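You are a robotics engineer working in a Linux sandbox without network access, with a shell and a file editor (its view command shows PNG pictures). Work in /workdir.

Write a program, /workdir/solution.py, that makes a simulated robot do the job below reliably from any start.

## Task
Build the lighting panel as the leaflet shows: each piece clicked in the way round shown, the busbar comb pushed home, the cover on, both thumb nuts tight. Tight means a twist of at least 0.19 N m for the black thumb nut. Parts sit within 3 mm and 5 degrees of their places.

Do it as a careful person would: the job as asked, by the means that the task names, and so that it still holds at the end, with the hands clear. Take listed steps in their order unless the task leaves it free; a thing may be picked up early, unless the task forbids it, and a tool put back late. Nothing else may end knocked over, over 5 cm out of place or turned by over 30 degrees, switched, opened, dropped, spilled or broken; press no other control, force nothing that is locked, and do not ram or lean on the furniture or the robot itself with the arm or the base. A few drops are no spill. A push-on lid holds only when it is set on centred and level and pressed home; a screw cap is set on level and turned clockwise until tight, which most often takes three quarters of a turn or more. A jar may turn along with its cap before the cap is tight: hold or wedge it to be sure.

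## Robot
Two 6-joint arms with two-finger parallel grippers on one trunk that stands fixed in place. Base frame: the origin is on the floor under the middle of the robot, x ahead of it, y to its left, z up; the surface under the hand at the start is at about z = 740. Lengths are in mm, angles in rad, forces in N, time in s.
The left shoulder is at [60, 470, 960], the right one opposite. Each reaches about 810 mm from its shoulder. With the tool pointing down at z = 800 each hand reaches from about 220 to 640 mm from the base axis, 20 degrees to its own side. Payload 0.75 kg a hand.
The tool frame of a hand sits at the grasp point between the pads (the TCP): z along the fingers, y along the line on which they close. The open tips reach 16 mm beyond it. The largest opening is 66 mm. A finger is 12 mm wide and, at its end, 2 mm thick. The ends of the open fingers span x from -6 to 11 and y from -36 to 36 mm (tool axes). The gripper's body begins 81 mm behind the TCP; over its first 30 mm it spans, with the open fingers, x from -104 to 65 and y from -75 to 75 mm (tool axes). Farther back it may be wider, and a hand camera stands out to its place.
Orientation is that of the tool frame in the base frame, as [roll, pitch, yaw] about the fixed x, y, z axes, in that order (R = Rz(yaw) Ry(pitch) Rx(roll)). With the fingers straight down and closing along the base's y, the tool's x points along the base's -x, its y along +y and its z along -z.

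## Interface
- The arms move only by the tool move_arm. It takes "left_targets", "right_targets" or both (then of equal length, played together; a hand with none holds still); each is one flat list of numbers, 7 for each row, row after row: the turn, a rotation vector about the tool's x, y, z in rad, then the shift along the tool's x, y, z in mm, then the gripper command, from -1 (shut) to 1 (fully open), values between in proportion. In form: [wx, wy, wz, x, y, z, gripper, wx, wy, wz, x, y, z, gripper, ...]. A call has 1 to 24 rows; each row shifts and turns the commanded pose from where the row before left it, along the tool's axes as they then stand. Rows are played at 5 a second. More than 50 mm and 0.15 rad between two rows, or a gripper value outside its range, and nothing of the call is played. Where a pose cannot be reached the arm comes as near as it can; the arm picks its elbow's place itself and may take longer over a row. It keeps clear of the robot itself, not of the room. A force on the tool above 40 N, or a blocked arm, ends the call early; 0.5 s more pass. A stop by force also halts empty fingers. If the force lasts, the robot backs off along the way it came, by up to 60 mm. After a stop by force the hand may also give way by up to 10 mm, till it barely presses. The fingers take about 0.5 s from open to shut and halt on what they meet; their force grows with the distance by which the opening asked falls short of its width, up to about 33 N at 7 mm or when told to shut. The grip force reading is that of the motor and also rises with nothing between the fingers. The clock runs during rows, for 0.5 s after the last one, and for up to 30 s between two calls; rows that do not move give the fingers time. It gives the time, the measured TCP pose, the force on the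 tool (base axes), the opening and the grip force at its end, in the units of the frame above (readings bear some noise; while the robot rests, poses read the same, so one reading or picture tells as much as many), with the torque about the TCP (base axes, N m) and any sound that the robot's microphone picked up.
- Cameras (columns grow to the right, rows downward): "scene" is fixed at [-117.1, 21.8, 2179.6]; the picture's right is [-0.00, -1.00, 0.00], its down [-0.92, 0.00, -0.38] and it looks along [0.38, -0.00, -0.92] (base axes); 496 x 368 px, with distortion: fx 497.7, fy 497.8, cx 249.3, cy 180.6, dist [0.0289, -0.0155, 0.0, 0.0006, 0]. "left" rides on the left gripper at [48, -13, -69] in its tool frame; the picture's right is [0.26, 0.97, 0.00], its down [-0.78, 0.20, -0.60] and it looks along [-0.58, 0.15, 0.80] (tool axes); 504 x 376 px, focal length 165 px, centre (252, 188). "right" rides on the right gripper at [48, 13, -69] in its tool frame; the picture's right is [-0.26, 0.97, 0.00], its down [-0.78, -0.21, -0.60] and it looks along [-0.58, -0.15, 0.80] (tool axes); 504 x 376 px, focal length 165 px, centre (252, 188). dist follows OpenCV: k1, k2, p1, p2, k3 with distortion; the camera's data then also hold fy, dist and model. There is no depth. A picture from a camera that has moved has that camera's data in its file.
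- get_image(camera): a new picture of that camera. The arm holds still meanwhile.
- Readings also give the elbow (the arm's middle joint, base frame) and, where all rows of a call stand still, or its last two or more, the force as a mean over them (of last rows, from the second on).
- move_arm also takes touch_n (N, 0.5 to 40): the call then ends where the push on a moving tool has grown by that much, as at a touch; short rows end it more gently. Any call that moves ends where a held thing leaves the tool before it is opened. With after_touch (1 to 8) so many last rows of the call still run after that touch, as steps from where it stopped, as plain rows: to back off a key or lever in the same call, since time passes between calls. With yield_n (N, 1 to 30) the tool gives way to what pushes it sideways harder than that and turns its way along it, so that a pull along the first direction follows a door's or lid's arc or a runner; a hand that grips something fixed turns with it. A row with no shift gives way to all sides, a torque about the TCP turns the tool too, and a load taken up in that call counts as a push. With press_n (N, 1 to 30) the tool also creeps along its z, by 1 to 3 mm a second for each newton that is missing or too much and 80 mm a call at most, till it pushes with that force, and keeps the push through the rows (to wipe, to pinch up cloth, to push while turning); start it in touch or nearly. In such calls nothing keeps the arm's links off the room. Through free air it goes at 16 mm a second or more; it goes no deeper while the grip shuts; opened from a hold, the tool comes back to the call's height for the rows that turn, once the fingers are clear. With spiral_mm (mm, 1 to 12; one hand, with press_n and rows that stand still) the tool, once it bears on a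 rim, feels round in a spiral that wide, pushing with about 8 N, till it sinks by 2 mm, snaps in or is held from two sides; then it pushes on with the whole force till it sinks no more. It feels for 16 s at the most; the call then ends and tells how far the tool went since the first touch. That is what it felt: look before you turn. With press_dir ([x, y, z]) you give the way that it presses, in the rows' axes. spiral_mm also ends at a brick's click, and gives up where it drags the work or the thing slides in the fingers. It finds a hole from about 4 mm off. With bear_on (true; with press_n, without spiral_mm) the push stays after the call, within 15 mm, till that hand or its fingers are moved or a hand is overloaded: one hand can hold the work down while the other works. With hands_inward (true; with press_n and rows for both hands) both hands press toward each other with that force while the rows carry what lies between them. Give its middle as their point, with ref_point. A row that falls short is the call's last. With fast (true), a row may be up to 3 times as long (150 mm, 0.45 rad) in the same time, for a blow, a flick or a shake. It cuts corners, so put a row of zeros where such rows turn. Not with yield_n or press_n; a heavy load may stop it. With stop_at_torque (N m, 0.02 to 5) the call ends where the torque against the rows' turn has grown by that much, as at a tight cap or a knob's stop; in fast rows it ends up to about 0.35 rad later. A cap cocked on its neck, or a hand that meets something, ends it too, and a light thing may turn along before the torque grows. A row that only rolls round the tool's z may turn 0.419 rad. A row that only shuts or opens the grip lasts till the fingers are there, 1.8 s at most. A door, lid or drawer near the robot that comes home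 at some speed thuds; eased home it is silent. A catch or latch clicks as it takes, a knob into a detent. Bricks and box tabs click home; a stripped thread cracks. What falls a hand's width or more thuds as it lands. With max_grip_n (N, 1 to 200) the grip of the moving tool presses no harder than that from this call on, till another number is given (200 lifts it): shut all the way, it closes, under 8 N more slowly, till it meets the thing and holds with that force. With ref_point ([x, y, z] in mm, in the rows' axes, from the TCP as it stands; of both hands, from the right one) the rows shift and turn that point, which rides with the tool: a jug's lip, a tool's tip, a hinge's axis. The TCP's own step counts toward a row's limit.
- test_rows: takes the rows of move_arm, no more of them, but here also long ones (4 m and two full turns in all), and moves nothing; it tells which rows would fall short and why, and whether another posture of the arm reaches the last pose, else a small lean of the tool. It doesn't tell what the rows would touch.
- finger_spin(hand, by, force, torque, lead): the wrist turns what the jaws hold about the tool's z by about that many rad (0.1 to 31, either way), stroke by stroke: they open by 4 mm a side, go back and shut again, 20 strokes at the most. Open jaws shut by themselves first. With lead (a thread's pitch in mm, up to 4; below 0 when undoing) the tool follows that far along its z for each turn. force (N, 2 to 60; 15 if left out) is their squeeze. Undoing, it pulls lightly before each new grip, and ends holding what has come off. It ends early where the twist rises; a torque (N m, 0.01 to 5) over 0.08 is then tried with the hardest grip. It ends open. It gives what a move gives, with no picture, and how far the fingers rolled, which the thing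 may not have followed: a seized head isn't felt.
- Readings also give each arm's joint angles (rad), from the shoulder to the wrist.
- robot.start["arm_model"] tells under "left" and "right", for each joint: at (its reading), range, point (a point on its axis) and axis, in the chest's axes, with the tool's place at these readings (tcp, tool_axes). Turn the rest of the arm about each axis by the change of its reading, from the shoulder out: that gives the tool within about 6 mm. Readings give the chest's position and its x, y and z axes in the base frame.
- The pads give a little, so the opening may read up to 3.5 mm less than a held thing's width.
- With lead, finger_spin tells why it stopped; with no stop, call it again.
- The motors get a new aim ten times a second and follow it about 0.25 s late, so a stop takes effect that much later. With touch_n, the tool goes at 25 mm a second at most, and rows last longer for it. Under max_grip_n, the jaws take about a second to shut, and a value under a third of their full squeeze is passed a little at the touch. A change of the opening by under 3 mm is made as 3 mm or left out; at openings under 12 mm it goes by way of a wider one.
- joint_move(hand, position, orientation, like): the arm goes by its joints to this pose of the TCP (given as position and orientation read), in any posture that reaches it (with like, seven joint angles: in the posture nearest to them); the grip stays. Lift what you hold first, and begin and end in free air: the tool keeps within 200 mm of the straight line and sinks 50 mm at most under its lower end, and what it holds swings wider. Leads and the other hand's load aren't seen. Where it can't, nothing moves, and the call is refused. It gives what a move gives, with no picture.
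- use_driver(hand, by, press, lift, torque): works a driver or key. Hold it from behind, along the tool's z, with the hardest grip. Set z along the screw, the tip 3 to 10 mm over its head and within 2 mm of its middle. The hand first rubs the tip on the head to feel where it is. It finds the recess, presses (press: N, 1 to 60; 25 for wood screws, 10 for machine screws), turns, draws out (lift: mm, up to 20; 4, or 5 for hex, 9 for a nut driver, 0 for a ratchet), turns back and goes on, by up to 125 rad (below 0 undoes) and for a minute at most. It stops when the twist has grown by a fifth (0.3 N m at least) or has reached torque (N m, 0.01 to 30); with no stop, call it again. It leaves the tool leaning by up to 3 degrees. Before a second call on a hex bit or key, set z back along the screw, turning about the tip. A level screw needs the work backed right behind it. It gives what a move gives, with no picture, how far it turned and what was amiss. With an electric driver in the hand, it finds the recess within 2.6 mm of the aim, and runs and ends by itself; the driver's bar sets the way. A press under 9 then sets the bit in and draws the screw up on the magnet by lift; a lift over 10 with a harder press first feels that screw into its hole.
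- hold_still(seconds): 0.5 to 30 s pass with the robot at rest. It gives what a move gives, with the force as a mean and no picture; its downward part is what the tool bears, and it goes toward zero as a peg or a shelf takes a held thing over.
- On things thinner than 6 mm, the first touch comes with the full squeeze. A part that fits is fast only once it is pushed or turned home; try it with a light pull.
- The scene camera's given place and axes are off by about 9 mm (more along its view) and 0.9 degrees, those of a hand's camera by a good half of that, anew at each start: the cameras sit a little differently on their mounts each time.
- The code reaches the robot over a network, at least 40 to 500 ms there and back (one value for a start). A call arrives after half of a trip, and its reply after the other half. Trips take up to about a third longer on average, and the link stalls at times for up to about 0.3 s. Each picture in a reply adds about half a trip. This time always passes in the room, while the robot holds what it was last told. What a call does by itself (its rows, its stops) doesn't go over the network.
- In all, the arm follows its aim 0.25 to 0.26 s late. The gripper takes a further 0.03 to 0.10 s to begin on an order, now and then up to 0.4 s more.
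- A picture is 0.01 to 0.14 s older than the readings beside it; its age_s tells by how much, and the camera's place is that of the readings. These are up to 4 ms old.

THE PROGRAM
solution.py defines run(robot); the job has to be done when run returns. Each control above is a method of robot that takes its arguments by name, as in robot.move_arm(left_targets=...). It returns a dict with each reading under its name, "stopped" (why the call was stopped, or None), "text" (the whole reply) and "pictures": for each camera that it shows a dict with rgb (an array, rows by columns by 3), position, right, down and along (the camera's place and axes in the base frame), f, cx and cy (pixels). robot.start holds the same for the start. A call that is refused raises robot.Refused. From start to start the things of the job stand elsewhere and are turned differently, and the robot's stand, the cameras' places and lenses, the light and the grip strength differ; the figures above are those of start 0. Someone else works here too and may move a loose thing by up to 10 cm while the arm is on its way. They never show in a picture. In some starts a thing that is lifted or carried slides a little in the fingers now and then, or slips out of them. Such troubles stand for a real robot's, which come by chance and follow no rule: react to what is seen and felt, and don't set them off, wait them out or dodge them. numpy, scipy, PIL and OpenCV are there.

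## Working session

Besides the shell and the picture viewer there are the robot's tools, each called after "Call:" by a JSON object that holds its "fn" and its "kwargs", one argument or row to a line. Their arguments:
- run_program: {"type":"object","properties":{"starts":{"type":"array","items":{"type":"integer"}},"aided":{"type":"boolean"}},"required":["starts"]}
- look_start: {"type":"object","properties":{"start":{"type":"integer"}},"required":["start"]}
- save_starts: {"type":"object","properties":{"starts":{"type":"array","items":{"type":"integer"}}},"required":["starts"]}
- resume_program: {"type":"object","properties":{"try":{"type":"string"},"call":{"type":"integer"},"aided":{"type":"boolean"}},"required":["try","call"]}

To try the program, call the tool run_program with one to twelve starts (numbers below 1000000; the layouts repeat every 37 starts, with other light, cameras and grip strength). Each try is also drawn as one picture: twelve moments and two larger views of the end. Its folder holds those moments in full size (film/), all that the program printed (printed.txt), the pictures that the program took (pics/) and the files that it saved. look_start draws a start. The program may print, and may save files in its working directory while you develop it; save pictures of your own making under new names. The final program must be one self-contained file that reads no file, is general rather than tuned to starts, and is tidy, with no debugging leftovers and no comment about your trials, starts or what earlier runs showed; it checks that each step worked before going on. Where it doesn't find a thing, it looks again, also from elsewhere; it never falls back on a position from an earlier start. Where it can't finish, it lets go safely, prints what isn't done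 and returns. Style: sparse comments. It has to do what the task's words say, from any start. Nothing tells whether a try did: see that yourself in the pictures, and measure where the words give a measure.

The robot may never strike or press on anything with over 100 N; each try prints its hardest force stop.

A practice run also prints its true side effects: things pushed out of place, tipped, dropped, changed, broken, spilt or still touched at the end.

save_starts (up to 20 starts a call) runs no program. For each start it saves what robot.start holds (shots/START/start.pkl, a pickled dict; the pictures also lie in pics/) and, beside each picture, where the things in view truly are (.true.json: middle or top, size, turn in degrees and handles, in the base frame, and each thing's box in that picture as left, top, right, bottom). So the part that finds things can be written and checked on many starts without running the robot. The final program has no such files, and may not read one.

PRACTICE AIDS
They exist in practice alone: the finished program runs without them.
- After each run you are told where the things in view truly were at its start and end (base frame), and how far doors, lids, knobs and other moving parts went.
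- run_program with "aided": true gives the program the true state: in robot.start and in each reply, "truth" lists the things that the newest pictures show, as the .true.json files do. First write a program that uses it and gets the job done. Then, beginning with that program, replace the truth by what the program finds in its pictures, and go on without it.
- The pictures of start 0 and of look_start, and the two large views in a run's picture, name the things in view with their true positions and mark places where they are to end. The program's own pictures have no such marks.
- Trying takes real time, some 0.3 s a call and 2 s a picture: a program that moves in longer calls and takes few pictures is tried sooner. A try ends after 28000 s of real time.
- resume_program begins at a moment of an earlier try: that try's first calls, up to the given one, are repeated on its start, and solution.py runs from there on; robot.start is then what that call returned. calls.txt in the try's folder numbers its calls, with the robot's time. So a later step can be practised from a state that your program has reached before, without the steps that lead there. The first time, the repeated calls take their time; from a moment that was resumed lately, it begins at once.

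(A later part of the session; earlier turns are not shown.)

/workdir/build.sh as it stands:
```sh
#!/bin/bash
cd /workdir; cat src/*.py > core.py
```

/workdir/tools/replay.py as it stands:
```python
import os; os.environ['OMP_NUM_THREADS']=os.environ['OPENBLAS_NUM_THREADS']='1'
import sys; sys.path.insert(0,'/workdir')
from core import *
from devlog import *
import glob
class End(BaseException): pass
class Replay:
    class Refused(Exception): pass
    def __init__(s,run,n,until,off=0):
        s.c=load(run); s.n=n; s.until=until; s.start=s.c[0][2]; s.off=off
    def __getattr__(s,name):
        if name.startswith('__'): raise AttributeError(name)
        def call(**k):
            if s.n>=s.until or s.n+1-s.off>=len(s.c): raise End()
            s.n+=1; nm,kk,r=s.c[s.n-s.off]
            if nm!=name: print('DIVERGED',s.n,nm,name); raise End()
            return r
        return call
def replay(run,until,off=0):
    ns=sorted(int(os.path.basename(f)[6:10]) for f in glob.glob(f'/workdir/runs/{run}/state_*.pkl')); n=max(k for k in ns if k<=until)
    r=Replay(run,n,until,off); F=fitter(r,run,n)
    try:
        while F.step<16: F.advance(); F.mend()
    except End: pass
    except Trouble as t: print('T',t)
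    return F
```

```bash
cd /workdir && export OMP_NUM_THREADS=1 OPENBLAS_NUM_THREADS=1 && python tools/verify.py 054_start36 054_start88 054_start106 054_start74 054_start79 054_start89 054_start93 054_start95 2>&1 | tail -40; ./build.sh && python tools/release.py && df -h /workdir | tail -1
```

```text
054_start36 1257 calls 2436s {'snap': 12} stops [] ['white panel cover [0.  0.  2.2] yaw 0 tilt 0']
054_start88 1381 calls 3202s {'snap': 12, 'thud, thud': 1} stops [] ['white panel cover [0.  0.  2.2] yaw 0 tilt 0']
054_start106 1293 calls 2276s {'snap': 12} stops [] ['white panel cover [ 0.  -1.   2.2] yaw 0 tilt 0']
054_start74 1362 calls 2529s {'snap': 12} stops [] ['white panel cover [0.  0.  2.2] yaw 0 tilt 0']
054_start79 1641 calls 2847s {'snap': 12, 'thud': 1} stops [] ['white panel cover [ 0.  -1.   2.2] yaw 0 tilt 0']
054_start89 1268 calls 2404s {'snap': 13, 'pop': 1} stops [] ['white panel cover [-1.  -1.   2.2] yaw 0 tilt 0']
054_start93 1213 calls 2192s {'snap': 12} stops [] ['white panel cover [0.  0.  2.2] yaw 0 tilt 0']
054_start95 1304 calls 2264s {'snap': 12} stops [] ['white panel cover [-1.  -1.   2.2] yaw 0 tilt 0']
unused []
undefined []
2552 lines; long: 30
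/dev/vda        252G   11G   71G  14% /
```

```bash
cd /workdir && sed -n 1,620p final.py
```

```text
"""Builds the lighting panel: two bars, ten rail pieces, the comb, the cover and two thumb nuts."""
import collections
import contextlib
import copy
import functools
import itertools

import cv2
import numpy as np
from scipy.optimize import linear_sum_assignment
from scipy.spatial.transform import Rotation

DEG = np.pi / 180
TABLE = 740.0
HANDS = ('left', 'right')
X, Y, Z = np.eye(3)


# ---------------------------------------------------------------- poses

def rot(v):
    a = float(np.sqrt(v[0] * v[0] + v[1] * v[1] + v[2] * v[2]))
    if a < 1e-12:
        return np.eye(3)
    k = np.array([[0, -v[2], v[1]], [v[2], 0, -v[0]], [-v[1], v[0], 0]]) / a
    return np.eye(3) + np.sin(a) * k + (1 - np.cos(a)) * k @ k


def rotvec(R):
    return Rotation.from_matrix(R[:3, :3]).as_rotvec()


def frame(R=None, p=(0, 0, 0)):
    M = np.eye(4)
    if R is not None:
        M[:3, :3] = R
    M[:3, 3] = p
    return M


def inv(M):
    return frame(M[:3, :3].T, -M[:3, :3].T @ M[:3, 3])


def apply(M, pts):
    return np.asarray(pts, float) @ M[:3, :3].T + M[:3, 3]


def spanned(M, pts):
    """Points that ride with each of a stack of poses."""
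    return pts @ np.swapaxes(M[..., :3, :3], -1, -2) + M[..., None, :3, 3]


def shifted(M, d):
    return frame(M[:3, :3], M[:3, 3] + d)


def back(M, distance):
    return shifted(M, -distance * M[:3, 2])


def twisted(M, t, about):
    """M turned by t[3:] about a point and shifted by t[:3], both in the outer axes."""
    R = rot(t[3:])
    return frame(R @ M[:3, :3], about + R @ (M[:3, 3] - about) + t[:3])


def gap(A, B, point=(0, 0, 0)):
    """The twist, about a point that rides with A, which takes A to B."""
    return np.r_[apply(B, point) - apply(A, point), rotvec(B[:3, :3] @ A[:3, :3].T)]


def carry(src, dst):
    """Matrix that restates a twist about src as a twist about dst."""
    r = np.asarray(dst) - src
    A = np.eye(6)
    A[:3, 3:] = [[0, r[2], -r[1]], [-r[2], 0, r[0]], [r[1], -r[0], 0]]
    return A


def norm(v):
    return float(np.linalg.norm(v))


def unit(v):
    return np.asarray(v, float) / max(norm(v), 1e-9)


def spread(mm, deg):
    """Covariance of a twist from its deviations in mm and degrees."""
    return np.diag(np.r_[np.ones(3) * mm, np.ones(3) * deg * DEG] ** 2)


# ---------------------------------------------------------------- shapes

CORNERS = np.array(list(itertools.product((0, 1), repeat=3)))
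BOX_EDGES = np.array([(a, b) for a in range(8) for b in range(a) if bin(a ^ b).count('1') == 1])
RING = np.c_[np.cos(np.arange(17) * np.pi / 8), np.sin(np.arange(17) * np.pi / 8), np.zeros(17)]


class Shape:
    """Boxes (x0, x1, y0, y1, z0, z1, colour) and upright cylinders (x, y, radius, z0, z1, colour)."""

    def __init__(self, boxes, cylinders=()):
        self.boxes, self.cylinders = list(boxes), list(cylinders)
        rows = self.boxes + [(x - r, x + r, y - r, y + r, a, b, c) for x, y, r, a, b, c in cylinders]
        span = np.sort(np.array([r[:6] for r in rows], float).reshape(-1, 3, 2), axis=2)
        self.lo, self.hi = span[..., 0], span[..., 1]
        self.colour = np.array([r[6] for r in rows], float)
        self.round = np.arange(len(rows)) >= len(boxes)
        self.bounds = np.array([self.lo.min(0), self.hi.max(0)])
        self.centre, self.corners = self.bounds.mean(0), self.bounds[0] + CORNERS * (self.bounds[1] - self.bounds[0])
        self.radius = norm(self.bounds[1] - self.centre)
        lines = []
        for lo, hi, is_round in zip(self.lo, self.hi, self.round):
            flat = hi[2] - lo[2] < 0.5
            if is_round:
                for z in (hi[2],) if flat else (lo[2], hi[2]):
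                    ring = RING * (hi[0] - lo[0]) * 0.506 + np.r_[(lo + hi)[:2] / 2, z]
                    lines += list(zip(ring[:-1], ring[1:]))
            else:
                lines += [e for e in (lo + CORNERS * (hi - lo))[BOX_EDGES] if not flat or e[:, 2].min() == hi[2]]
        self.lines = np.array(lines)

    def plus(self, other, at):
        """This shape with another one added at a place."""
        x, y, z = at
        return Shape(self.boxes + [(*np.add(b[:6], (x, x, y, y, z, z)), b[6]) for b in other.boxes],
                     self.cylinders + [(*np.add(c[:5], (x, y, 0, z, z)), c[5]) for c in other.cylinders])

    def segments(self, eye):
        """Its edges, with the outlines that the cylinders show to this eye."""
        lines = [self.lines]
        for lo, hi in zip(self.lo[self.round], self.hi[self.round]):
            mid, r = (lo + hi)[:2] / 2, (hi[0] - lo[0]) / 2
            d = eye[:2] - mid
            turn = np.arccos(min(1.0, r / max(norm(d), 1e-6)))
            for a in np.arctan2(d[1], d[0]) + np.array([turn, -turn]):
                p = mid + r * np.array([np.cos(a), np.sin(a)])
                lines.append([[np.r_[p, lo[2]], np.r_[p, hi[2]]]])
        return np.concatenate(lines)

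    def hit(self, eye, rays):
        """Depth, colour and normal where the rays first meet it."""
        rays = np.where(np.abs(rays) < 1e-7, 1e-7, rays).astype(np.float32)
        near, far = [], []
        for k in range(3):
            a = np.outer(1 / rays[:, k], (self.lo[:, k] - eye[k]).astype(np.float32))
            b = np.outer(1 / rays[:, k], (self.hi[:, k] - eye[k]).astype(np.float32))
            near.append(np.minimum(a, b))
            far.append(np.maximum(a, b))
        if self.round.any():
            c = (self.lo + self.hi)[self.round, :2] / 2 - eye[:2]
            r = (self.hi - self.lo)[self.round, 0] / 2
            a = (rays[:, :2] ** 2).sum(1)[:, None]
            b = rays[:, :2] @ c.T
            disc = b * b - a * ((c * c).sum(1) - r * r)
            root = np.sqrt(np.maximum(disc, 0))
            near[0][:, self.round] = near[1][:, self.round] = np.where(disc > 0, (b - root) / a, np.inf)
            far[0][:, self.round] = far[1][:, self.round] = (b + root) / a
        t = np.maximum(np.maximum(near[0], near[1]), near[2])
        t[(t > np.minimum(np.minimum(far[0], far[1]), far[2])) | (t < 0)] = np.inf
        i, k = np.arange(len(rays)), t.argmin(1)
        axis = np.argmax([n[i, k] for n in near], axis=0)
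        return t[i, k], self.colour[k], -np.eye(3)[axis] * np.sign(rays)

    def distance(self, pts):
        """Distance from the points to it; negative inside."""
        d = np.abs(pts[:, None] - (self.lo + self.hi) / 2) - (self.hi - self.lo) / 2
        if self.round.any():
            r = (self.hi - self.lo)[self.round, 0] / 2
            d[:, self.round, 0] = np.hypot(d[:, self.round, 0] + r, d[:, self.round, 1] + r) - r
            d[:, self.round, 1] = -1e3
        return (np.sqrt((np.maximum(d, 0) ** 2).sum(2)) + np.minimum(d.max(2), 0)).min(1)


def skin(shape, pitch):
    """Points over a shape's surface."""
    pts = []
    for lo, hi, is_round in zip(shape.lo, shape.hi, shape.round):
        u = np.array(list(itertools.product(*[np.linspace(0, 1, 2 + int(d / pitch) + is_round) for d in hi - lo])))
        u = u[((u == 0) | (u == 1)).any(1)] - 0.5
        if is_round:
            u[:, :2] /= np.maximum(2 * np.linalg.norm(u[:, :2], axis=1), 1)[:, None]
        if hi[2] - lo[2] > 0.5:
            pts.append(lo + (u + 0.5) * (hi - lo))
    return np.concatenate(pts)


WOOD = np.array([200.0, 168, 122])


def cast(things, eye, rays):
    """Depth, expected colour and index of what the rays meet among (shape, pose) pairs; -1 is the bench."""
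    depth = np.where(rays[:, 2] < -1e-6, (TABLE - eye[2]) / np.minimum(rays[:, 2], -1e-6), 1e6)
    colour = np.tile(WOOD, (len(rays), 1))
    owner = np.full(len(rays), -1)
    length = np.linalg.norm(rays, axis=1)
    for k, (shape, pose) in enumerate(things):
        c = apply(pose, shape.centre) - eye
        near = np.flatnonzero(c @ c - np.maximum(rays @ c / length, 0) ** 2 < shape.radius ** 2)
        if not len(near):
            continue
        t, col, normal = shape.hit((eye - pose[:3, 3]) @ pose[:3, :3], rays[near] @ pose[:3, :3])
        up = (normal @ pose[2, :3])[:, None]
        col = col * (np.array([0.6, 0.568, 0.53]) + np.where(up > 0, up * [0.4, 0.432, 0.47], up * 0.2))
        first = t < depth[near]
        near = near[first]
        depth[near], colour[near], owner[near] = t[first], col[first], k
    return depth, colour, owner


# ---------------------------------------------------------------- the kit
# Frame of each part as it is fitted: x along the rail, y away from the robot, z up from its foot.

WHITE, SLATE, STEEL, BLACK, GREY = (232, 219, 192), (104, 100, 93), (220, 209, 190), (62, 59, 53), (122, 118, 109)
RED, YELLOW, GREEN, BLUE = (197, 60, 48), (239, 182, 45), (68, 146, 72), (66, 100, 172)
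BRASS, CREAM, COPPER = (185, 140, 50), (222, 196, 146), (185, 100, 48)
BOTH = (-1, 1)
HALF_TURN = frame(rot(Z * np.pi))


def walls(x0, x1, y0, y1, t, z0, z1, colour):
    return [(x0, x1, y0, y0 + t, z0, z1, colour), (x0, x1, y1 - t, y1, z0, z1, colour),
            (x0, x0 + t, y0 + t, y1 - t, z0, z1, colour), (x1 - t, x1, y0 + t, y1 - t, z0, z1, colour)]


def base_shape():
    shelf = (125, 120, 113)
    boxes = [(-141, 141, -96, 96, 0, 3, SLATE), *walls(-143, 143, -98, 98, 3, 0, 22, SLATE),
             *walls(-107.4, -8.6, 57.3, 82.7, 4.3, 3, 7.7, BLUE), *walls(8.6, 107.4, 57.3, 82.7, 4.3, 3, 7.7, GREEN),
             (-108.2, 108.2, 42.5, 56, 3, 3.2, WHITE), (-60.2, 60.2, -81.2, -42.9, 3, 14, shelf),
             (-108.2, 120.3, -12.5, 12.5, 3, 4, STEEL), (-116.7, -108.2, -25.6, 25.6, 3, 39, SLATE)]
    for s in BOTH:
        boxes += [(s * 54.3, s * 60.2, -69.3, -43, 14, 19, shelf), (-108.2, 120.3, s * 12.5, s * 17.5, 9.5, 10.5, STEEL),
                  (-108.2, 120.3, s * 12.5, s * 13.5, 3, 9.5, STEEL)]
    rounds = [c for s in BOTH for c in ((s * 128.6, 0, 7.2, 3, 51, SLATE), (s * 128.6, 0, 2.4, 51, 68.5, STEEL))]
    return Shape(boxes, rounds + [(s * 123.8, t * 78.9, 2.5, 4, 4.4, (170, 170, 170)) for s in BOTH for t in BOTH])


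def saddle(w, y, z, colour):
    """A body with a slot for the rail."""
    return [(-w, w, -y, y, 5.4, z, colour)] + [(-w, w, s * 17.9, s * y, 0, 5.4, colour) for s in BOTH]


def module(w, lever=None, colour=None, boxes=(), rounds=(), y=41):
    boxes = saddle(w, y, 44, WHITE) + [(-w, w, -22.5, 22.5, 44, 68, WHITE), *boxes]
    if lever:
        boxes += [(*lever, -17.6, -7.6, 68, 76.6, colour), (0.5 - w, w - 0.5, 13.6, 21, 68, 68.2, colour),
                  (lever[0] - 0.5, lever[1] + 0.5, -16, 0.5, 68, 68.2, BLACK)]
    if y > 40:
        rounds = [(x, s * 32, 3.8, 44, 44.2, (85, 80, 72)) for x in ((-9, 9) if w > 10 else (0,)) for s in BOTH] + list(rounds)
    return Shape(boxes, rounds)


def cover_shape():
    boxes = walls(-143, 143, -98, 98, 3, 0, 29, WHITE) + [(-49, 49, -63.6, -48.4, 32, 51.6, GREY)]
    for s in BOTH:
        boxes += [(-143, 143, s * 23.3, s * 98, 29, 32, WHITE), (s * 108.6, s * 143, -23.3, 23.3, 29, 32, WHITE)]
    return Shape(boxes, [(s * 128.6, 0, 3.6, 32, 32.1, (50, 40, 30)) for s in BOTH])


BASE = base_shape()
FLAT, ON_SIDE, ON_END = [np.eye(3)], [rot(Y * s * np.pi / 2) for s in BOTH], [rot(X * s * np.pi / 2) for s in BOTH]


class Kind:
    """A sort of part. Each of its faces is (middle, closing axis, half sizes of the face pair's box, penalty).
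    Turns leave it the same; a mistake is a turn that leaves only its main body the same."""

    def __init__(self, name, shape, faces, rests, turns=1, rise=20, lean=50, clarity=0.48):
        self.name, self.shape, self.faces, self.rests, self.clarity = name, shape, faces, rests, clarity
        self.rise, self.lean = rise, lean * DEG
        self.skin = skin(shape, max(12, shape.radius / 7))
        self.flesh = np.vstack([self.skin, *(shape.lo + (shape.hi - shape.lo) * (0.25 + 0.5 * corner) for corner in CORNERS)])
        self.turns = [frame(rot(Z * 2 * np.pi * k / turns)) for k in range(turns)]
        self.mistakes = {1: [HALF_TURN], 2: [frame(rot(X * np.pi), Z * (shape.lo[0, 2] + shape.hi[0, 2]))]}.get(turns, [])

    def resting(self, R, xy, level=TABLE):
        low = ((self.shape.lo[:, None] + CORNERS * (self.shape.hi - self.shape.lo)[:, None]) @ R[2]).min()
        return frame(R, np.r_[xy[:2] - (R @ self.shape.centre)[:2], level - low])


def rail_kind(name, w, y=41, turns=1, **looks):
    faces = [((0, 0, 56), 1, (w, 22.5, 12), 0.0), ((0, 0, 30), 0, (w, y, 28), 0.5)]
    faces += [((0, s * (y + 22.5) / 2, 22), 2, (w, (y - 22.5) / 2, 22), 1.5) for s in BOTH]
    return Kind(name, module(w, y=y, **looks), faces, FLAT + ON_SIDE, turns, clarity=0.38 if w < 10 and y > 40 else 0.48)


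def breaker(name, colour):
    return rail_kind(name, 8.9, lever=(-6.4, 6.4), colour=colour)


def bar(name, colour):
    shape = Shape([(-45, 45, -8, 8, 0, 18, colour), (-42, 42, -4, 4, 18, 26, BRASS)],
                  [(x, 0, 3, 26, 26.2, (85, 80, 72)) for x in range(-35, 36, 10)])
    faces = [((x, 0, 11.5), 1, (20, 8, 6.8), abs(x) / 40) for x in (-22, 0, 22)]
    faces += [((x, 0, 13), 2, (15, 8, 13), 0.2) for x in (-24, 24)]
    return Kind(name, shape, faces, FLAT + ON_END, 2, clarity=0.4)


MAIN = rail_kind('red main switch', 17.9, lever=(-15.6, 15.6), colour=RED)
TRIP = rail_kind('black earth leakage trip', 17.9, lever=(-15.5, 1.6), colour=BLACK, rounds=[(10, -11.4, 3.5, 68, 71, YELLOW)])
TIMER = rail_kind('grey time switch', 17.9, boxes=[(-17.4, 17.4, 13.6, 21, 68, 68.2, (165, 160, 150))],
                  rounds=[(0, -9, 11.5, 68, 72.5, (150, 142, 128)), (0, -9, 9.3, 72.5, 72.8, WHITE)])
BLANK = rail_kind('white blanking piece', 8.9, y=32, turns=2)
GREEN_BREAKER, YELLOW_BREAKER = breaker('green breaker', GREEN), breaker('yellow breaker', YELLOW)
BLUE_BREAKER = breaker('blue breaker', BLUE)
NEUTRAL, EARTH = bar('blue neutral bar', BLUE), bar('green earth bar', GREEN)
STOP = Kind('black end stop', Shape(saddle(4.8, 25.7, 35.7, BLACK)),
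            [((0, 0, 25.7), 1, (5, 25.7, 10), 0.0), ((0, 0, 22), 0, (4.8, 26, 14), 0.5), ((0, 0, 20.5), 2, (5, 12, 15.1), 1.0)]
            + [((0, s * 21.5, 17.85), 2, (5, 8, 17.85), 1.5) for s in BOTH],
            FLAT + ON_SIDE, 2)
COMB = Kind('busbar comb', Shape([(-53.5, 53.5, -13, 0.6, 0, 16.5, CREAM)]
                                 + [(x - 2.4, x + 2.4, 0.6, 12.2, 8, 10.8, COPPER) for x in range(-45, 46, 18)]),
            [((x, -6.2, 12.5), 1, (9, 6.8, 4), abs(x) / 30) for x in (-36, 0, 36)]
            + [((x, -6.2, z), axis, (9, 6.8, h), 3.0) for x in (-36, 36) for z, axis, h in ((4, 1, 4), (8.25, 2, 8.25))], FLAT, clarity=0.38)
COVER = Kind('white panel cover', cover_shape(), [((0, -56, 42), 1, (20, 8, 10), 0.0)], FLAT, rise=50)
NUT = Kind('black thumb nut', Shape([], [(0, 0, 12.3, 6.4, 17, BLACK), (0, 0, 7.3, 0, 6.4, BLACK),
                                         *[(0, 0, 3, z, z + 0.1, (9, 9, 8)) for z in (-0.1, 17)]]),
           [((0, 0, 10), 1, (12, 12.8, 7), 0.0), ((0, 0, 11.5), 0, (12.8, 12, 5.5), 2.0)], FLAT, 24, lean=11, clarity=0.45)

RAIL = [(MAIN, -90), (TRIP, -54), (GREEN_BREAKER, -27), (GREEN_BREAKER, -9), (YELLOW_BREAKER, 9), (BLUE_BREAKER, 27),
        (BLUE_BREAKER, 45), (TIMER, 72), (BLANK, 99), (STOP, 113)]
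< truncated lines 325-352 >
...float), None, K2, rgb.shape[1::-1], cv2.CV_32FC1)
            rgb = cv2.remap(rgb, *maps, cv2.INTER_CUBIC, borderMode=cv2.BORDER_REPLICATE)
        self.raw = rgb.astype(np.float32)
        self.size = np.array(rgb.shape[1::-1])
        self.hidden = np.zeros(rgb.shape[:2], np.uint8)
        self.balance(np.ones(3))

    def balance(self, gain):
        self.rgb = self.raw * np.float32(gain)
        self.tint = cv2.GaussianBlur(self.rgb @ TINT.T, (0, 0), 0.6)
        self.hue = hues(cv2.GaussianBlur(self.rgb, (0, 0), 0.5))
        bright, warm = self.hue[..., 0] - 5.12, self.hue[..., 1]
        wood = np.float32((warm > 0.3) & (warm < 0.6) & (bright > -0.7))
        light, share = (cv2.blur(cv2.blur(v, (75, 75)), (75, 75)) for v in (bright * wood, wood))
        self.hue[..., 0] -= light / (share + 0.08)

    def project(self, pts):
        q = (pts - self.pose[:3, 3]) @ self.pose[:3, :3]
        return q[..., :2] / np.maximum(q[..., 2:], 1.0) * self.f + self.centre, q[..., 2]

    def grain(self, pts):
        """Roughly the size of a pixel at these points, counted coarser for a slanting view."""
        d = pts - self.pose[:3, 3]
        depth = d @ self.pose[:3, 2]
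        return np.where(depth > 0, depth / self.f * np.sqrt(np.linalg.norm(d, axis=-1) / np.maximum(-d[..., 2], 20)), np.inf)

    def rays(self, px):
        return np.c_[(px - self.centre) / self.f, np.ones(len(px))] @ self.pose[:3, :3].T

    def on_plane(self, px, z):
        r = self.rays(np.atleast_2d(px))
        return self.pose[:3, 3] + r * ((z - self.pose[2, 3]) / np.minimum(r[:, 2:], -1e-3))

    def free(self, px, margin=2):
        x, y, (w, h) = px[..., 0], px[..., 1], self.size - 1 - margin
        inside = (x >= margin) & (x < w) & (y >= margin) & (y < h)
        return inside & (self.hidden[(y * inside + 0.5).astype(int), (x * inside + 0.5).astype(int)] == 0)

    def sample(self, px, image=None):
        px = np.asarray(px, np.float32)
        flat = px.reshape(-1, 2)
        grid = np.resize(flat, (-(-len(flat) // 512) or 1, 512, 2))
        out = cv2.remap(self.rgb if image is None else image, grid, None, cv2.INTER_LINEAR, borderMode=cv2.BORDER_REPLICATE)
        return out.reshape(-1, *out.shape[2:])[:len(flat)].reshape(*px.shape[:-1], *out.shape[2:])


class Edges:
    """Points along the edges that one thing should show in a view, with the step in colour across each."""

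    def __init__(self, view, shape, pose, others=(), step=2.5):
        eye, R = view.pose[:3, 3], view.pose[:3, :3]
        lines = apply(pose, shape.segments(apply(inv(pose), eye)))
        a, b = (lines[:, 0] - eye) @ R, (lines[:, 1] - eye) @ R
        lo, hi = np.zeros(len(a)), np.ones(len(a))
        w, h = view.size / 2 / view.f + 0.02
        for plane in ([1, 0, w], [-1, 0, w], [0, 1, h], [0, -1, h]):
            da, db = a @ plane, b @ plane
            cut = da / np.where(da == db, 1e-9, da - db)
            lo = np.where(da < 0, np.where(db < 0, 2, np.maximum(lo, cut)), lo)
            hi = np.where(db < 0, np.minimum(hi, cut), hi)
        k = np.flatnonzero(hi > lo)
        za, zb = (np.maximum(a[k, 2] + s[k] * (b - a)[k, 2], 1) for s in (lo, hi))
        pa, pb = ((a[k] + s[k, None] * (b - a)[k])[:, :2] / z[:, None] * view.f for s, z in ((lo, za), (hi, zb)))
        length = np.linalg.norm(pb - pa, axis=1)
        count = np.where(length > 0.5, np.maximum(np.rint(length / step), 1), 0).astype(int)
        j = np.repeat(np.arange(len(k)), count)
        s = (np.arange(len(j)) - np.repeat(np.cumsum(count) - count, count) + 0.5) / count[j]
        px = pa[j] + s[:, None] * (pb - pa)[j] + view.centre
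        keep = view.free(px)
        j, s, px = j[keep], s[keep], px[keep]
        line = k[j]
        along = lo[line] + (hi - lo)[line] * s * za[j] / (s * za[j] + (1 - s) * zb[j])
        pts = lines[line, 0] + along[:, None] * (lines[line, 1] - lines[line, 0])
        normal = (pb - pa)[j] @ [[0, 1], [-1, 0]] / length[j, None]
        z = (pts - eye) @ R[:, 2]
        things = [(shape, pose), *others]
        seen = np.flatnonzero(cast(things, eye, view.rays(px))[0] > z - 0.4)
        sides = cast(things, eye, view.rays(np.r_[px[seen] + 1.1 * normal[seen], px[seen] - 1.1 * normal[seen]]))
        plus, minus = sides[1].reshape(2, -1, 3)
        jump = (plus - minus) @ TINT.T
        strong = np.linalg.norm(jump, axis=1) > 14
        i = seen[strong]
        self.view, self.pts, self.px, self.normal = view, pts[i], px[i], normal[i]
        self.even = 1 / np.sqrt(1 + np.bincount(line[i], minlength=1)[line[i]] / 8)
        self.contrast = np.linalg.norm(jump[strong], axis=1)
        self.jump = jump[strong] / self.contrast[:, None]
        self.weight = np.minimum(length[j] / count[j] / 2.5, step / 2.5)[i] * np.minimum(self.contrast / 45, 1)
        self.weight *= np.where(self.pts[:, 2] < TABLE + 1.0, 0.5, 1)
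        self.centre = apply(pose, shape.centre)
        m = np.c_[self.normal * view.f, -((self.px - view.centre) * self.normal).sum(1)] / z[i, None] @ R.T
        self.J = np.c_[m, np.cross(self.pts - self.centre, m)]

    def rate(self, d):
        """From slopes of the tint across the edges: their size the expected way, and their likeness (0 to 1)."""
        g = np.einsum('n...c,nc->n...', d, self.jump)
        side = np.sqrt(np.maximum((d * d).sum(-1) - g * g, 0))
        s = np.maximum(g - 0.5 * side - 1.5, 0)
        return g, s / (s + (3 + 0.1 * self.contrast).reshape(-1, *[1] * (g.ndim - 1)))

    def scan(self, reach):
        """Finds the likely edges within reach (pixels) of each point."""
        offsets = np.arange(-reach - 2, reach + 3.0)
        px = self.px[:, None] + offsets[:, None] * self.normal[:, None]
        t = self.view.sample(px, self.view.tint)
        g, like = self.rate(t[:, 2:] - t[:, :-2])
        mid = g[:, 1:-1]
        peak = (mid >= g[:, :-2]) & (mid > g[:, 2:]) & self.view.free(px[:, 2:-2], 1)
        self.like = like[:, 1:-1] * peak
        best = np.argsort(-self.like, axis=1)[:, :4]
        sub = 0.5 * (g[:, :-2] - g[:, 2:]) / np.minimum(g[:, :-2] - 2 * mid + g[:, 2:], -1e-6)
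        self.found = np.take_along_axis(offsets[2:-2] + np.clip(sub, -0.5, 0.5), best, 1)
        self.sure = np.take_along_axis(self.like, best, 1)

    def match(self, twist, scale):
        """Residual and weight of the best candidate of each point after this twist."""
        r = self.found - (self.J @ twist)[:, None]
        w = self.sure * np.exp(-0.5 * (r / scale) ** 2)
        i, k = np.arange(len(r)), w.argmax(1)
        return r[i, k], w[i, k] * self.weight

    def settle(self, twist, prior, bias, scales):
        """Robust least squares from a first twist; prior is an information matrix about -bias."""
        for scale in scales:
            r, w = self.match(twist, scale)
            w = w * self.even
            H = self.J.T @ (self.J * (w / (2 * scale * scale))[:, None])
            twist = twist + np.linalg.solve(H + prior, self.J.T @ (w * r) / (2 * scale * scale) - prior @ (twist + bias))
        return twist, H


class Fit:
    """The pose that best lays a shape's edges on a picture, from a guess with covariance cov about its centre."""

    def __init__(self, view, shape, pose, cov, others=()):
        cov = cov + spread(0.02, 0.02)
        prior, root = np.linalg.inv(cov), np.linalg.cholesky(cov)
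        self.pose, self.twist, self.info, self.share, self.support = pose, np.zeros(6), np.zeros((6, 6)), 0.0, 0.0
        rng = np.random.default_rng(0)
        for stage in range(4):
            e = self.edges = Edges(view, shape, self.pose, others)
            if e.weight.sum() < 3:
                self.share = self.support = 0.0
                return
            sigma = float(np.percentile(np.linalg.norm(e.J @ root, axis=1), 80)) * (1, 0.35, 0, 0)[stage]
            reach = int(np.clip(3 * sigma + 2, 3, 30))
            e.scan(reach)
            starts = [np.zeros(6)]
            if sigma > 1:
                tries = rng.normal(size=(3000, 6)) @ root.T * (1.15, 0.4)[stage]
                blur = cv2.GaussianBlur(e.like.astype(np.float32), (2 * reach + 1, 1), max(0.8, sigma / 4), borderType=0)
                i = np.arange(0, len(e.J), 1 + len(e.J) // 400)
                at = np.clip(np.rint(e.J[i] @ tries.T).astype(int) + reach, 0, 2 * reach)
                starts += list(tries[np.argsort(-((e.weight * e.even)[i] @ blur[i[:, None], at]))[:12]])
            scales = np.r_[np.geomspace(max(1.2, sigma / 3), 0.8, 5), 0.7, 0.7]
            results = []
            for t in starts:
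                t, H = e.settle(t, prior, self.twist, scales)
                results.append((e.match(t, 0.9)[1] @ e.even - 0.2 * (t + self.twist) @ prior @ (t + self.twist), t, H))
            _, t, self.info = max(results, key=lambda r: r[0])
            self.pose = twisted(self.pose, t, e.centre)
            self.twist = gap(pose, self.pose, shape.centre)
            matched = e.match(t, 0.9)[1]
            cells = np.unique(np.rint(e.px / 2.5) @ [1, 1000], return_inverse=True)[1]
            self.share, self.support = matched.sum() / e.weight.sum(), (matched / np.bincount(cells)[cells]).sum()
            if sigma <= 1 and np.abs(e.J @ t).max() < 0.8 or self.share < 0.1:
                break


def sweep(view, shape, poses, radius, others=(), keep=3):
    """Slides each pose over the bench within radius; gives the best (score, pose) pairs."""
    results = []
    slopes = None
    for pose in poses:
        e = Edges(view, shape, pose, others, step=3.0)
        if e.weight.sum() < 3:
            continue
        i = np.arange(0, len(e.px), 1 + len(e.px) // 120)
        move = [view.project(e.pts[i] + d)[0] - e.px[i] for d in (X, Y)]
        scale = float(np.sqrt(np.median((move[0] ** 2 + move[1] ** 2).sum(1)) / 2))
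        if slopes is None:
            blur = float(np.clip(0.035 * shape.radius * scale, 0.6, 2.5))
            smooth = cv2.GaussianBlur(view.tint, (0, 0), blur)
            slopes = [cv2.Sobel(smooth, -1, a, 1 - a, ksize=1) * (0.6 + 0.5 * blur) * (view.hidden == 0)[..., None] for a in (1, 0)]
        pitch = max(1.4 * blur / scale, radius / 12)
        grid = np.mgrid[-radius:radius + 1e-6:pitch, -radius:radius + 1e-6:pitch].reshape(2, -1).T
        grid = grid[np.linalg.norm(grid, axis=1) <= radius * 1.1]
        px = e.px[i, None] + move[0][:, None] * grid[:, :1] + move[1][:, None] * grid[:, 1:]
        d = sum(view.sample(px, slopes[a]) * e.normal[i, a, None, None] for a in (0, 1))
        e.jump, e.contrast = e.jump[i], e.contrast[i]
        score = e.weight[i] @ (e.rate(d)[1] * view.free(px)) / (e.weight[i].sum() + 2)
        results.append((float(score.max()), shifted(pose, np.r_[grid[score.argmax()], 0])))
    return sorted(results, key=lambda r: -r[0])[:keep]


# ---------------------------------------------------------------- the hand and its camera
# Finger points are in tool axes, with y counted outward from the jaw.

BLADE = np.array([(8.6, 2.4, 15.4), (7, 0, 15.4), (-0.9, 0, 15.4), (-0.9, 2.4, 15.4), (-26, 7, -54), (21, 31, -52),
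                  (-24, 31, -52), (17, 6, -57)])
HEEL = np.array([(x, y, z) for x, z in ((19, -39), (25, -47), (25, -58), (22, -75), (-22, -75), (-22, -60)) for y in (7, 30)])
OUTLINE = np.array([[(15.9, 17.42, -20), (8.57, 2.37, 15.36)], [(-0.85, -0.07, 15.3), (-22.93, 6.08, -45)],
                    [(7.02, 0, 15.36), (-0.85, -0.07, 15.3)]])


def on_finger(pts, width, side):
    return (pts + Y * width / 2) * [1, side, 1]


def finger_points():
    z = np.array([15.4, 12, 8, 4, 0, -5, -10, -16, -23, -30, -38, -46, -55, -65, -75])
    x0, x1, y0, y1 = (np.interp(-z, [-15.4, 20, 45, 60, 81], v) for v in
                      ([-1.5, -14.5, -23, -26, -22], [8.6, 16, 23, 25, 22], [0, 3.5, 6, 7, 7], [2.6, 17.4, 28, 31, 30]))
    return np.concatenate([np.c_[x0 + a * (x1 - x0), y0 + b * (y1 - y0), z] for a in (0, 0.5, 1) for b in (0, 1)])


FINGER = finger_points()
PALM = Shape([(-25, 20, -75, 75, -100, -81, BLACK), (-104, -58, -23, 23, -136, -97, BLACK), (-60, -15, -23, 23, -145, -100, BLACK),
              (18, 66, -26, 26, -98, -72, BLACK), (-32, 32, -32, 32, -220, -115, BLACK)])
PALM_POINTS = skin(PALM, 16)
TIP = np.array([3.0, 0, 15.4])
BERTH = np.r_[np.tile(np.interp(-FINGER[:, 2], [-15.4, 10, 60], [0, 1.5, 4]), 2), np.full(len(PALM_POINTS), 7.0)]


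def hand_points(width):
    return np.vstack([on_finger(FINGER, width, -1), on_finger(FINGER, width, 1), PALM_POINTS])


def hide_fingers(view, mount, width):
    for side, hull in itertools.product(BOTH, (BLADE, HEEL)):
        q = apply(inv(mount), on_finger(hull, width, side))
        px = q[:, :2] / np.maximum(q[:, 2:], 2) * view.f + view.centre
        cv2.fillConvexPoly(view.hidden, cv2.convexHull(np.rint(px).astype(np.int32)), 1)
    view.hidden = cv2.dilate(view.hidden, np.ones((5, 5), np.uint8))


def find_mount(shots, nominal):
    """The camera's pose in the tool frame, from the fingers' outlines in (picture, opening) pairs."""
    views = [(View(picture, nominal), width) for picture, width in shots]
    for view, _ in views:
        view.grey = cv2.GaussianBlur(view.raw.mean(2), (0, 0), 0.6)

    def drawn(view, width, side, x):
        view.pose = twisted(nominal, x, nominal[:3, 3])
        a, b = np.swapaxes(view.project(on_finger(OUTLINE, width, side))[0], 0, 1)
        way = (b - a) / np.linalg.norm(b - a, axis=1)[:, None]
        normal = way @ [[0, 1], [-1, 0]]
        inside = view.project(on_finger(np.array([3.0, 8, -15]), width, side))[0]
        return a, b, normal * -np.sign(((inside - a) * normal).sum(1))[:, None]

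    def measure(x, reach):
        found, offsets = [], np.arange(-reach - 3, reach + 2.1, 0.5)
        for (view, width), side in itertools.product(views, BOTH):
            for k, (a, b, normal) in enumerate(zip(*drawn(view, width, side, x))):
                length = norm(b - a)
                s = np.arange(max(3, length - 90) if k == 0 else 3, length - 2.5, 1.5 if k == 2 else 5)
                if len(s) and (k == 0 or width / 2 - side * view.pose[1, 3] > 9):
                    px = a + s[:, None] * (b - a) / length
                    grey = view.sample(px[:, None] + offsets[:, None] * normal, view.grey)
                    slope = (grey[:, 6:] - grey[:, 2:-4]) * (grey[:, :-6] < 75)
                    i, j = np.arange(len(s)), np.clip(slope.argmax(1), 1, slope.shape[1] - 2)
                    bend = np.minimum(slope[i, j - 1] - 2 * slope[i, j] + slope[i, j + 1], -1e-3)
                    at = offsets[j + 4] + np.clip(0.25 * (slope[i, j - 1] - slope[i, j + 1]) / bend, -0.5, 0.5)
                    found.append((view, width, side, k, (px + at[:, None] * normal)[(slope[i, j] > 25) & view.free(px, 3)]))
        return found

    def misses(x, found):
        lines = [drawn(view, width, side, x) for view, width, side, _, _ in found]
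        return np.concatenate([(px - a[k]) @ normal[k] for (*_, k, px), (a, _, normal) in zip(found, lines)])
```

```bash
cd /workdir && awk 'length>130 {print FILENAME":"FNR": "$0}' src/*.py | grep -v "say("
```

```text
src/30_parts.py:105:             + [((x, -6.2, z), axis, (9, 6.8, h), 3.0) for x in (-36, 36) for z, axis, h in ((4, 1, 4), (8.25, 2, 8.25))], FLAT, clarity=0.38)
src/40_view.py:205:             slopes = [cv2.Sobel(smooth, -1, a, 1 - a, ksize=1) * (0.6 + 0.5 * blur) * (view.hidden == 0)[..., None] for a in (1, 0)]
src/45_hand.py:23: PALM = Shape([(-25, 20, -75, 75, -100, -81, BLACK), (-104, -58, -23, 23, -136, -97, BLACK), (-60, -15, -23, 23, -145, -100, BLACK),
src/50_arm.py:138:         return np.clip(lifted if np.abs(lifted - q).max() < 1 else np.r_[lifted[:3], q[3:]], LOW + self.offset, HIGH + self.offset)
src/50_arm.py:196:         path = np.vstack([np.linspace(a, b, 2 + int(np.abs(b - a).max() / 0.02))[:-1] for a, b in itertools.pairwise(path)] + [path[-1]])
src/60_sight.py:92:     leans = [rot(tilt * DEG * np.array([np.cos(a), np.sin(a), 0])) for tilt in tilts for a in np.arange(8 if tilt else 1) * np.pi / 4]
src/65_find.py:34:         lies_flat = norm(self.pose - settled(self.kind, self.pose)) < 1e-3 and apply(self.pose, self.shape.corners)[:, 2].min() < TABLE + 1
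src/65_find.py:40:         return fit.share * max(0, *(weigh(views, self.shape, pose, others).gain for pose in (self.pose, settled(self.kind, fit.pose))))
src/65_find.py:200:         ups = [(np.sin(a) * np.cos(b), np.sin(a) * np.sin(b), np.cos(a)) for a in np.arange(0, 41 if kind is COVER else 181, 18) * DEG
src/65_find.py:211:         self.places = np.dstack([*np.meshgrid(steps + self.corner[0], steps + self.corner[1], indexing='ij'), np.zeros((len(steps),) * 2)])
src/65_find.py:218:         i, j = (np.clip((pts[:, k] + shifts[:, k, None] - self.corner[k]) / 2, 0, len(self.places) - 1).astype(int) for k in (0, 1))
src/65_find.py:255:         return [(kind, turned)] * int(kind is COMB or pose[2, 2] < 0.9) + [(kind, pose @ frame(p=X * x)) for x in (-36, -18, 18, 36) if kind is COMB]
src/70_bench.py:52:         view = View(picture or self.robot.get_image(camera=hand)['pictures'][hand], self.survey.camera(hand, arm.read), hand, arm.read)
src/70_bench.py:86:             places += [(apply(self.survey.base, (x, y, 54)), 1.0) for x, y in ((-95, -62), (95, -62), (-60, 60), (0, 60), (60, 60))]
src/70_bench.py:177:         votes = np.reshape([t.votes.max(1) - t.votes.max() + 25 * (np.array(family) == t.kind) for t in things], (-1, len(family)))
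src/70_bench.py:240:             if plausible(kind, fit.share, here) and here.shown > (0.4 if kind is COVER else 0.65) and not clash(kind, pose, others):
src/70_bench.py:276:         spots = spots[(np.hypot(spots[:, 0] - 60, np.abs(spots[:, 1]) - 470) < 760) & ((np.abs(local[:, 0]) > 220) | (local[:, 1] < -20))]
src/70_bench.py:278:         weight = np.exp(-np.linalg.norm(spots - (self.survey.base[:3, 3] if near is None else near), axis=1) / (600 if near is None else 90))
src/70_bench.py:301:             views = [view for side in (0 * X, Y - 0.4 * X, -Y - 0.4 * X) for view in self.look(spot, 170 + kind.shape.radius, 0, 0.7 * side)]
src/70_bench.py:334:         clue = cv2.GaussianBlur(clue / count * (places[..., 0] > 200) * (places[..., 2] < TABLE + 100), (0, 0), kind.shape.radius / 6 + 2)
src/70_bench.py:341:             backdrops.sort(key=lambda b: -b.view.free(b.view.project(middle + disc(kind.shape.radius))[0]).mean() / b.view.grain(middle))
src/80_plan.py:37:         away = np.linalg.norm(self.pose[:, :3, 3] - G[:3, 3], axis=1) + 35 * np.linalg.norm(self.pose[:, :3, :3] - G[:3, :3], axis=(1, 2))
src/80_plan.py:73:         ease = np.array([effort(left_arm, M @ self.pose[left], 0.1, spare=12) + effort(right_arm, M @ self.pose[right], 0.1, spare=12)
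src/80_plan.py:152:         costs = np.array([[self.tight(effort(arm, P @ g.pose) + g.cost + self.shunned['take'][a], P @ g.pose, lambda k: apply(P, g.hand[k]))
src/80_plan.py:206:             M = np.array([kind.resting(rot(Z * a * DEG) @ R, p, p[2]) for p, _ in places for a in range(0, 360, 30)]).reshape(-1, 4, 4)
src/90_job.py:9:     print(*[np.round(w, 1) if isinstance(w, np.ndarray) else round(float(w), 2) if isinstance(w, (float, np.floating)) else w for w in words])
src/90_job.py:120:             moves = [np.r_[-slide * tool[2, :3] * [1, 0, 1], Y * swing] for slide in (0, 10, 20) for swing in np.arange(-1.6, 1.7, 0.4)]
src/90_job.py:175:         if bench.room(arm, M[None], load=False)[0] < -2.5 or clearance(apply(pose, thing.kind.skin)[None], 0.0, bench.scenery(thing), 0)[0] < -0.5:
src/92_fit.py:138:         behind = [t for t in bench.loose if t.kind is NUT and norm((apply(inv(base), t.middle) - (0, 200, 0)) / (260, 150, 100)) < 1]
src/92_fit.py:226:         base = Fit(view, bench.panel, bench.survey.base, bench.survey.doubt(view), [*others, (thing.shape, bench.survey.base @ place)]).pose
src/92_fit.py:373:                 grasp, move = (plan.grasps.pose[k], plan.grasps.width[k], plan.grasps.opening[k]), (what, arm, plan.grasps.pose[k])
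```

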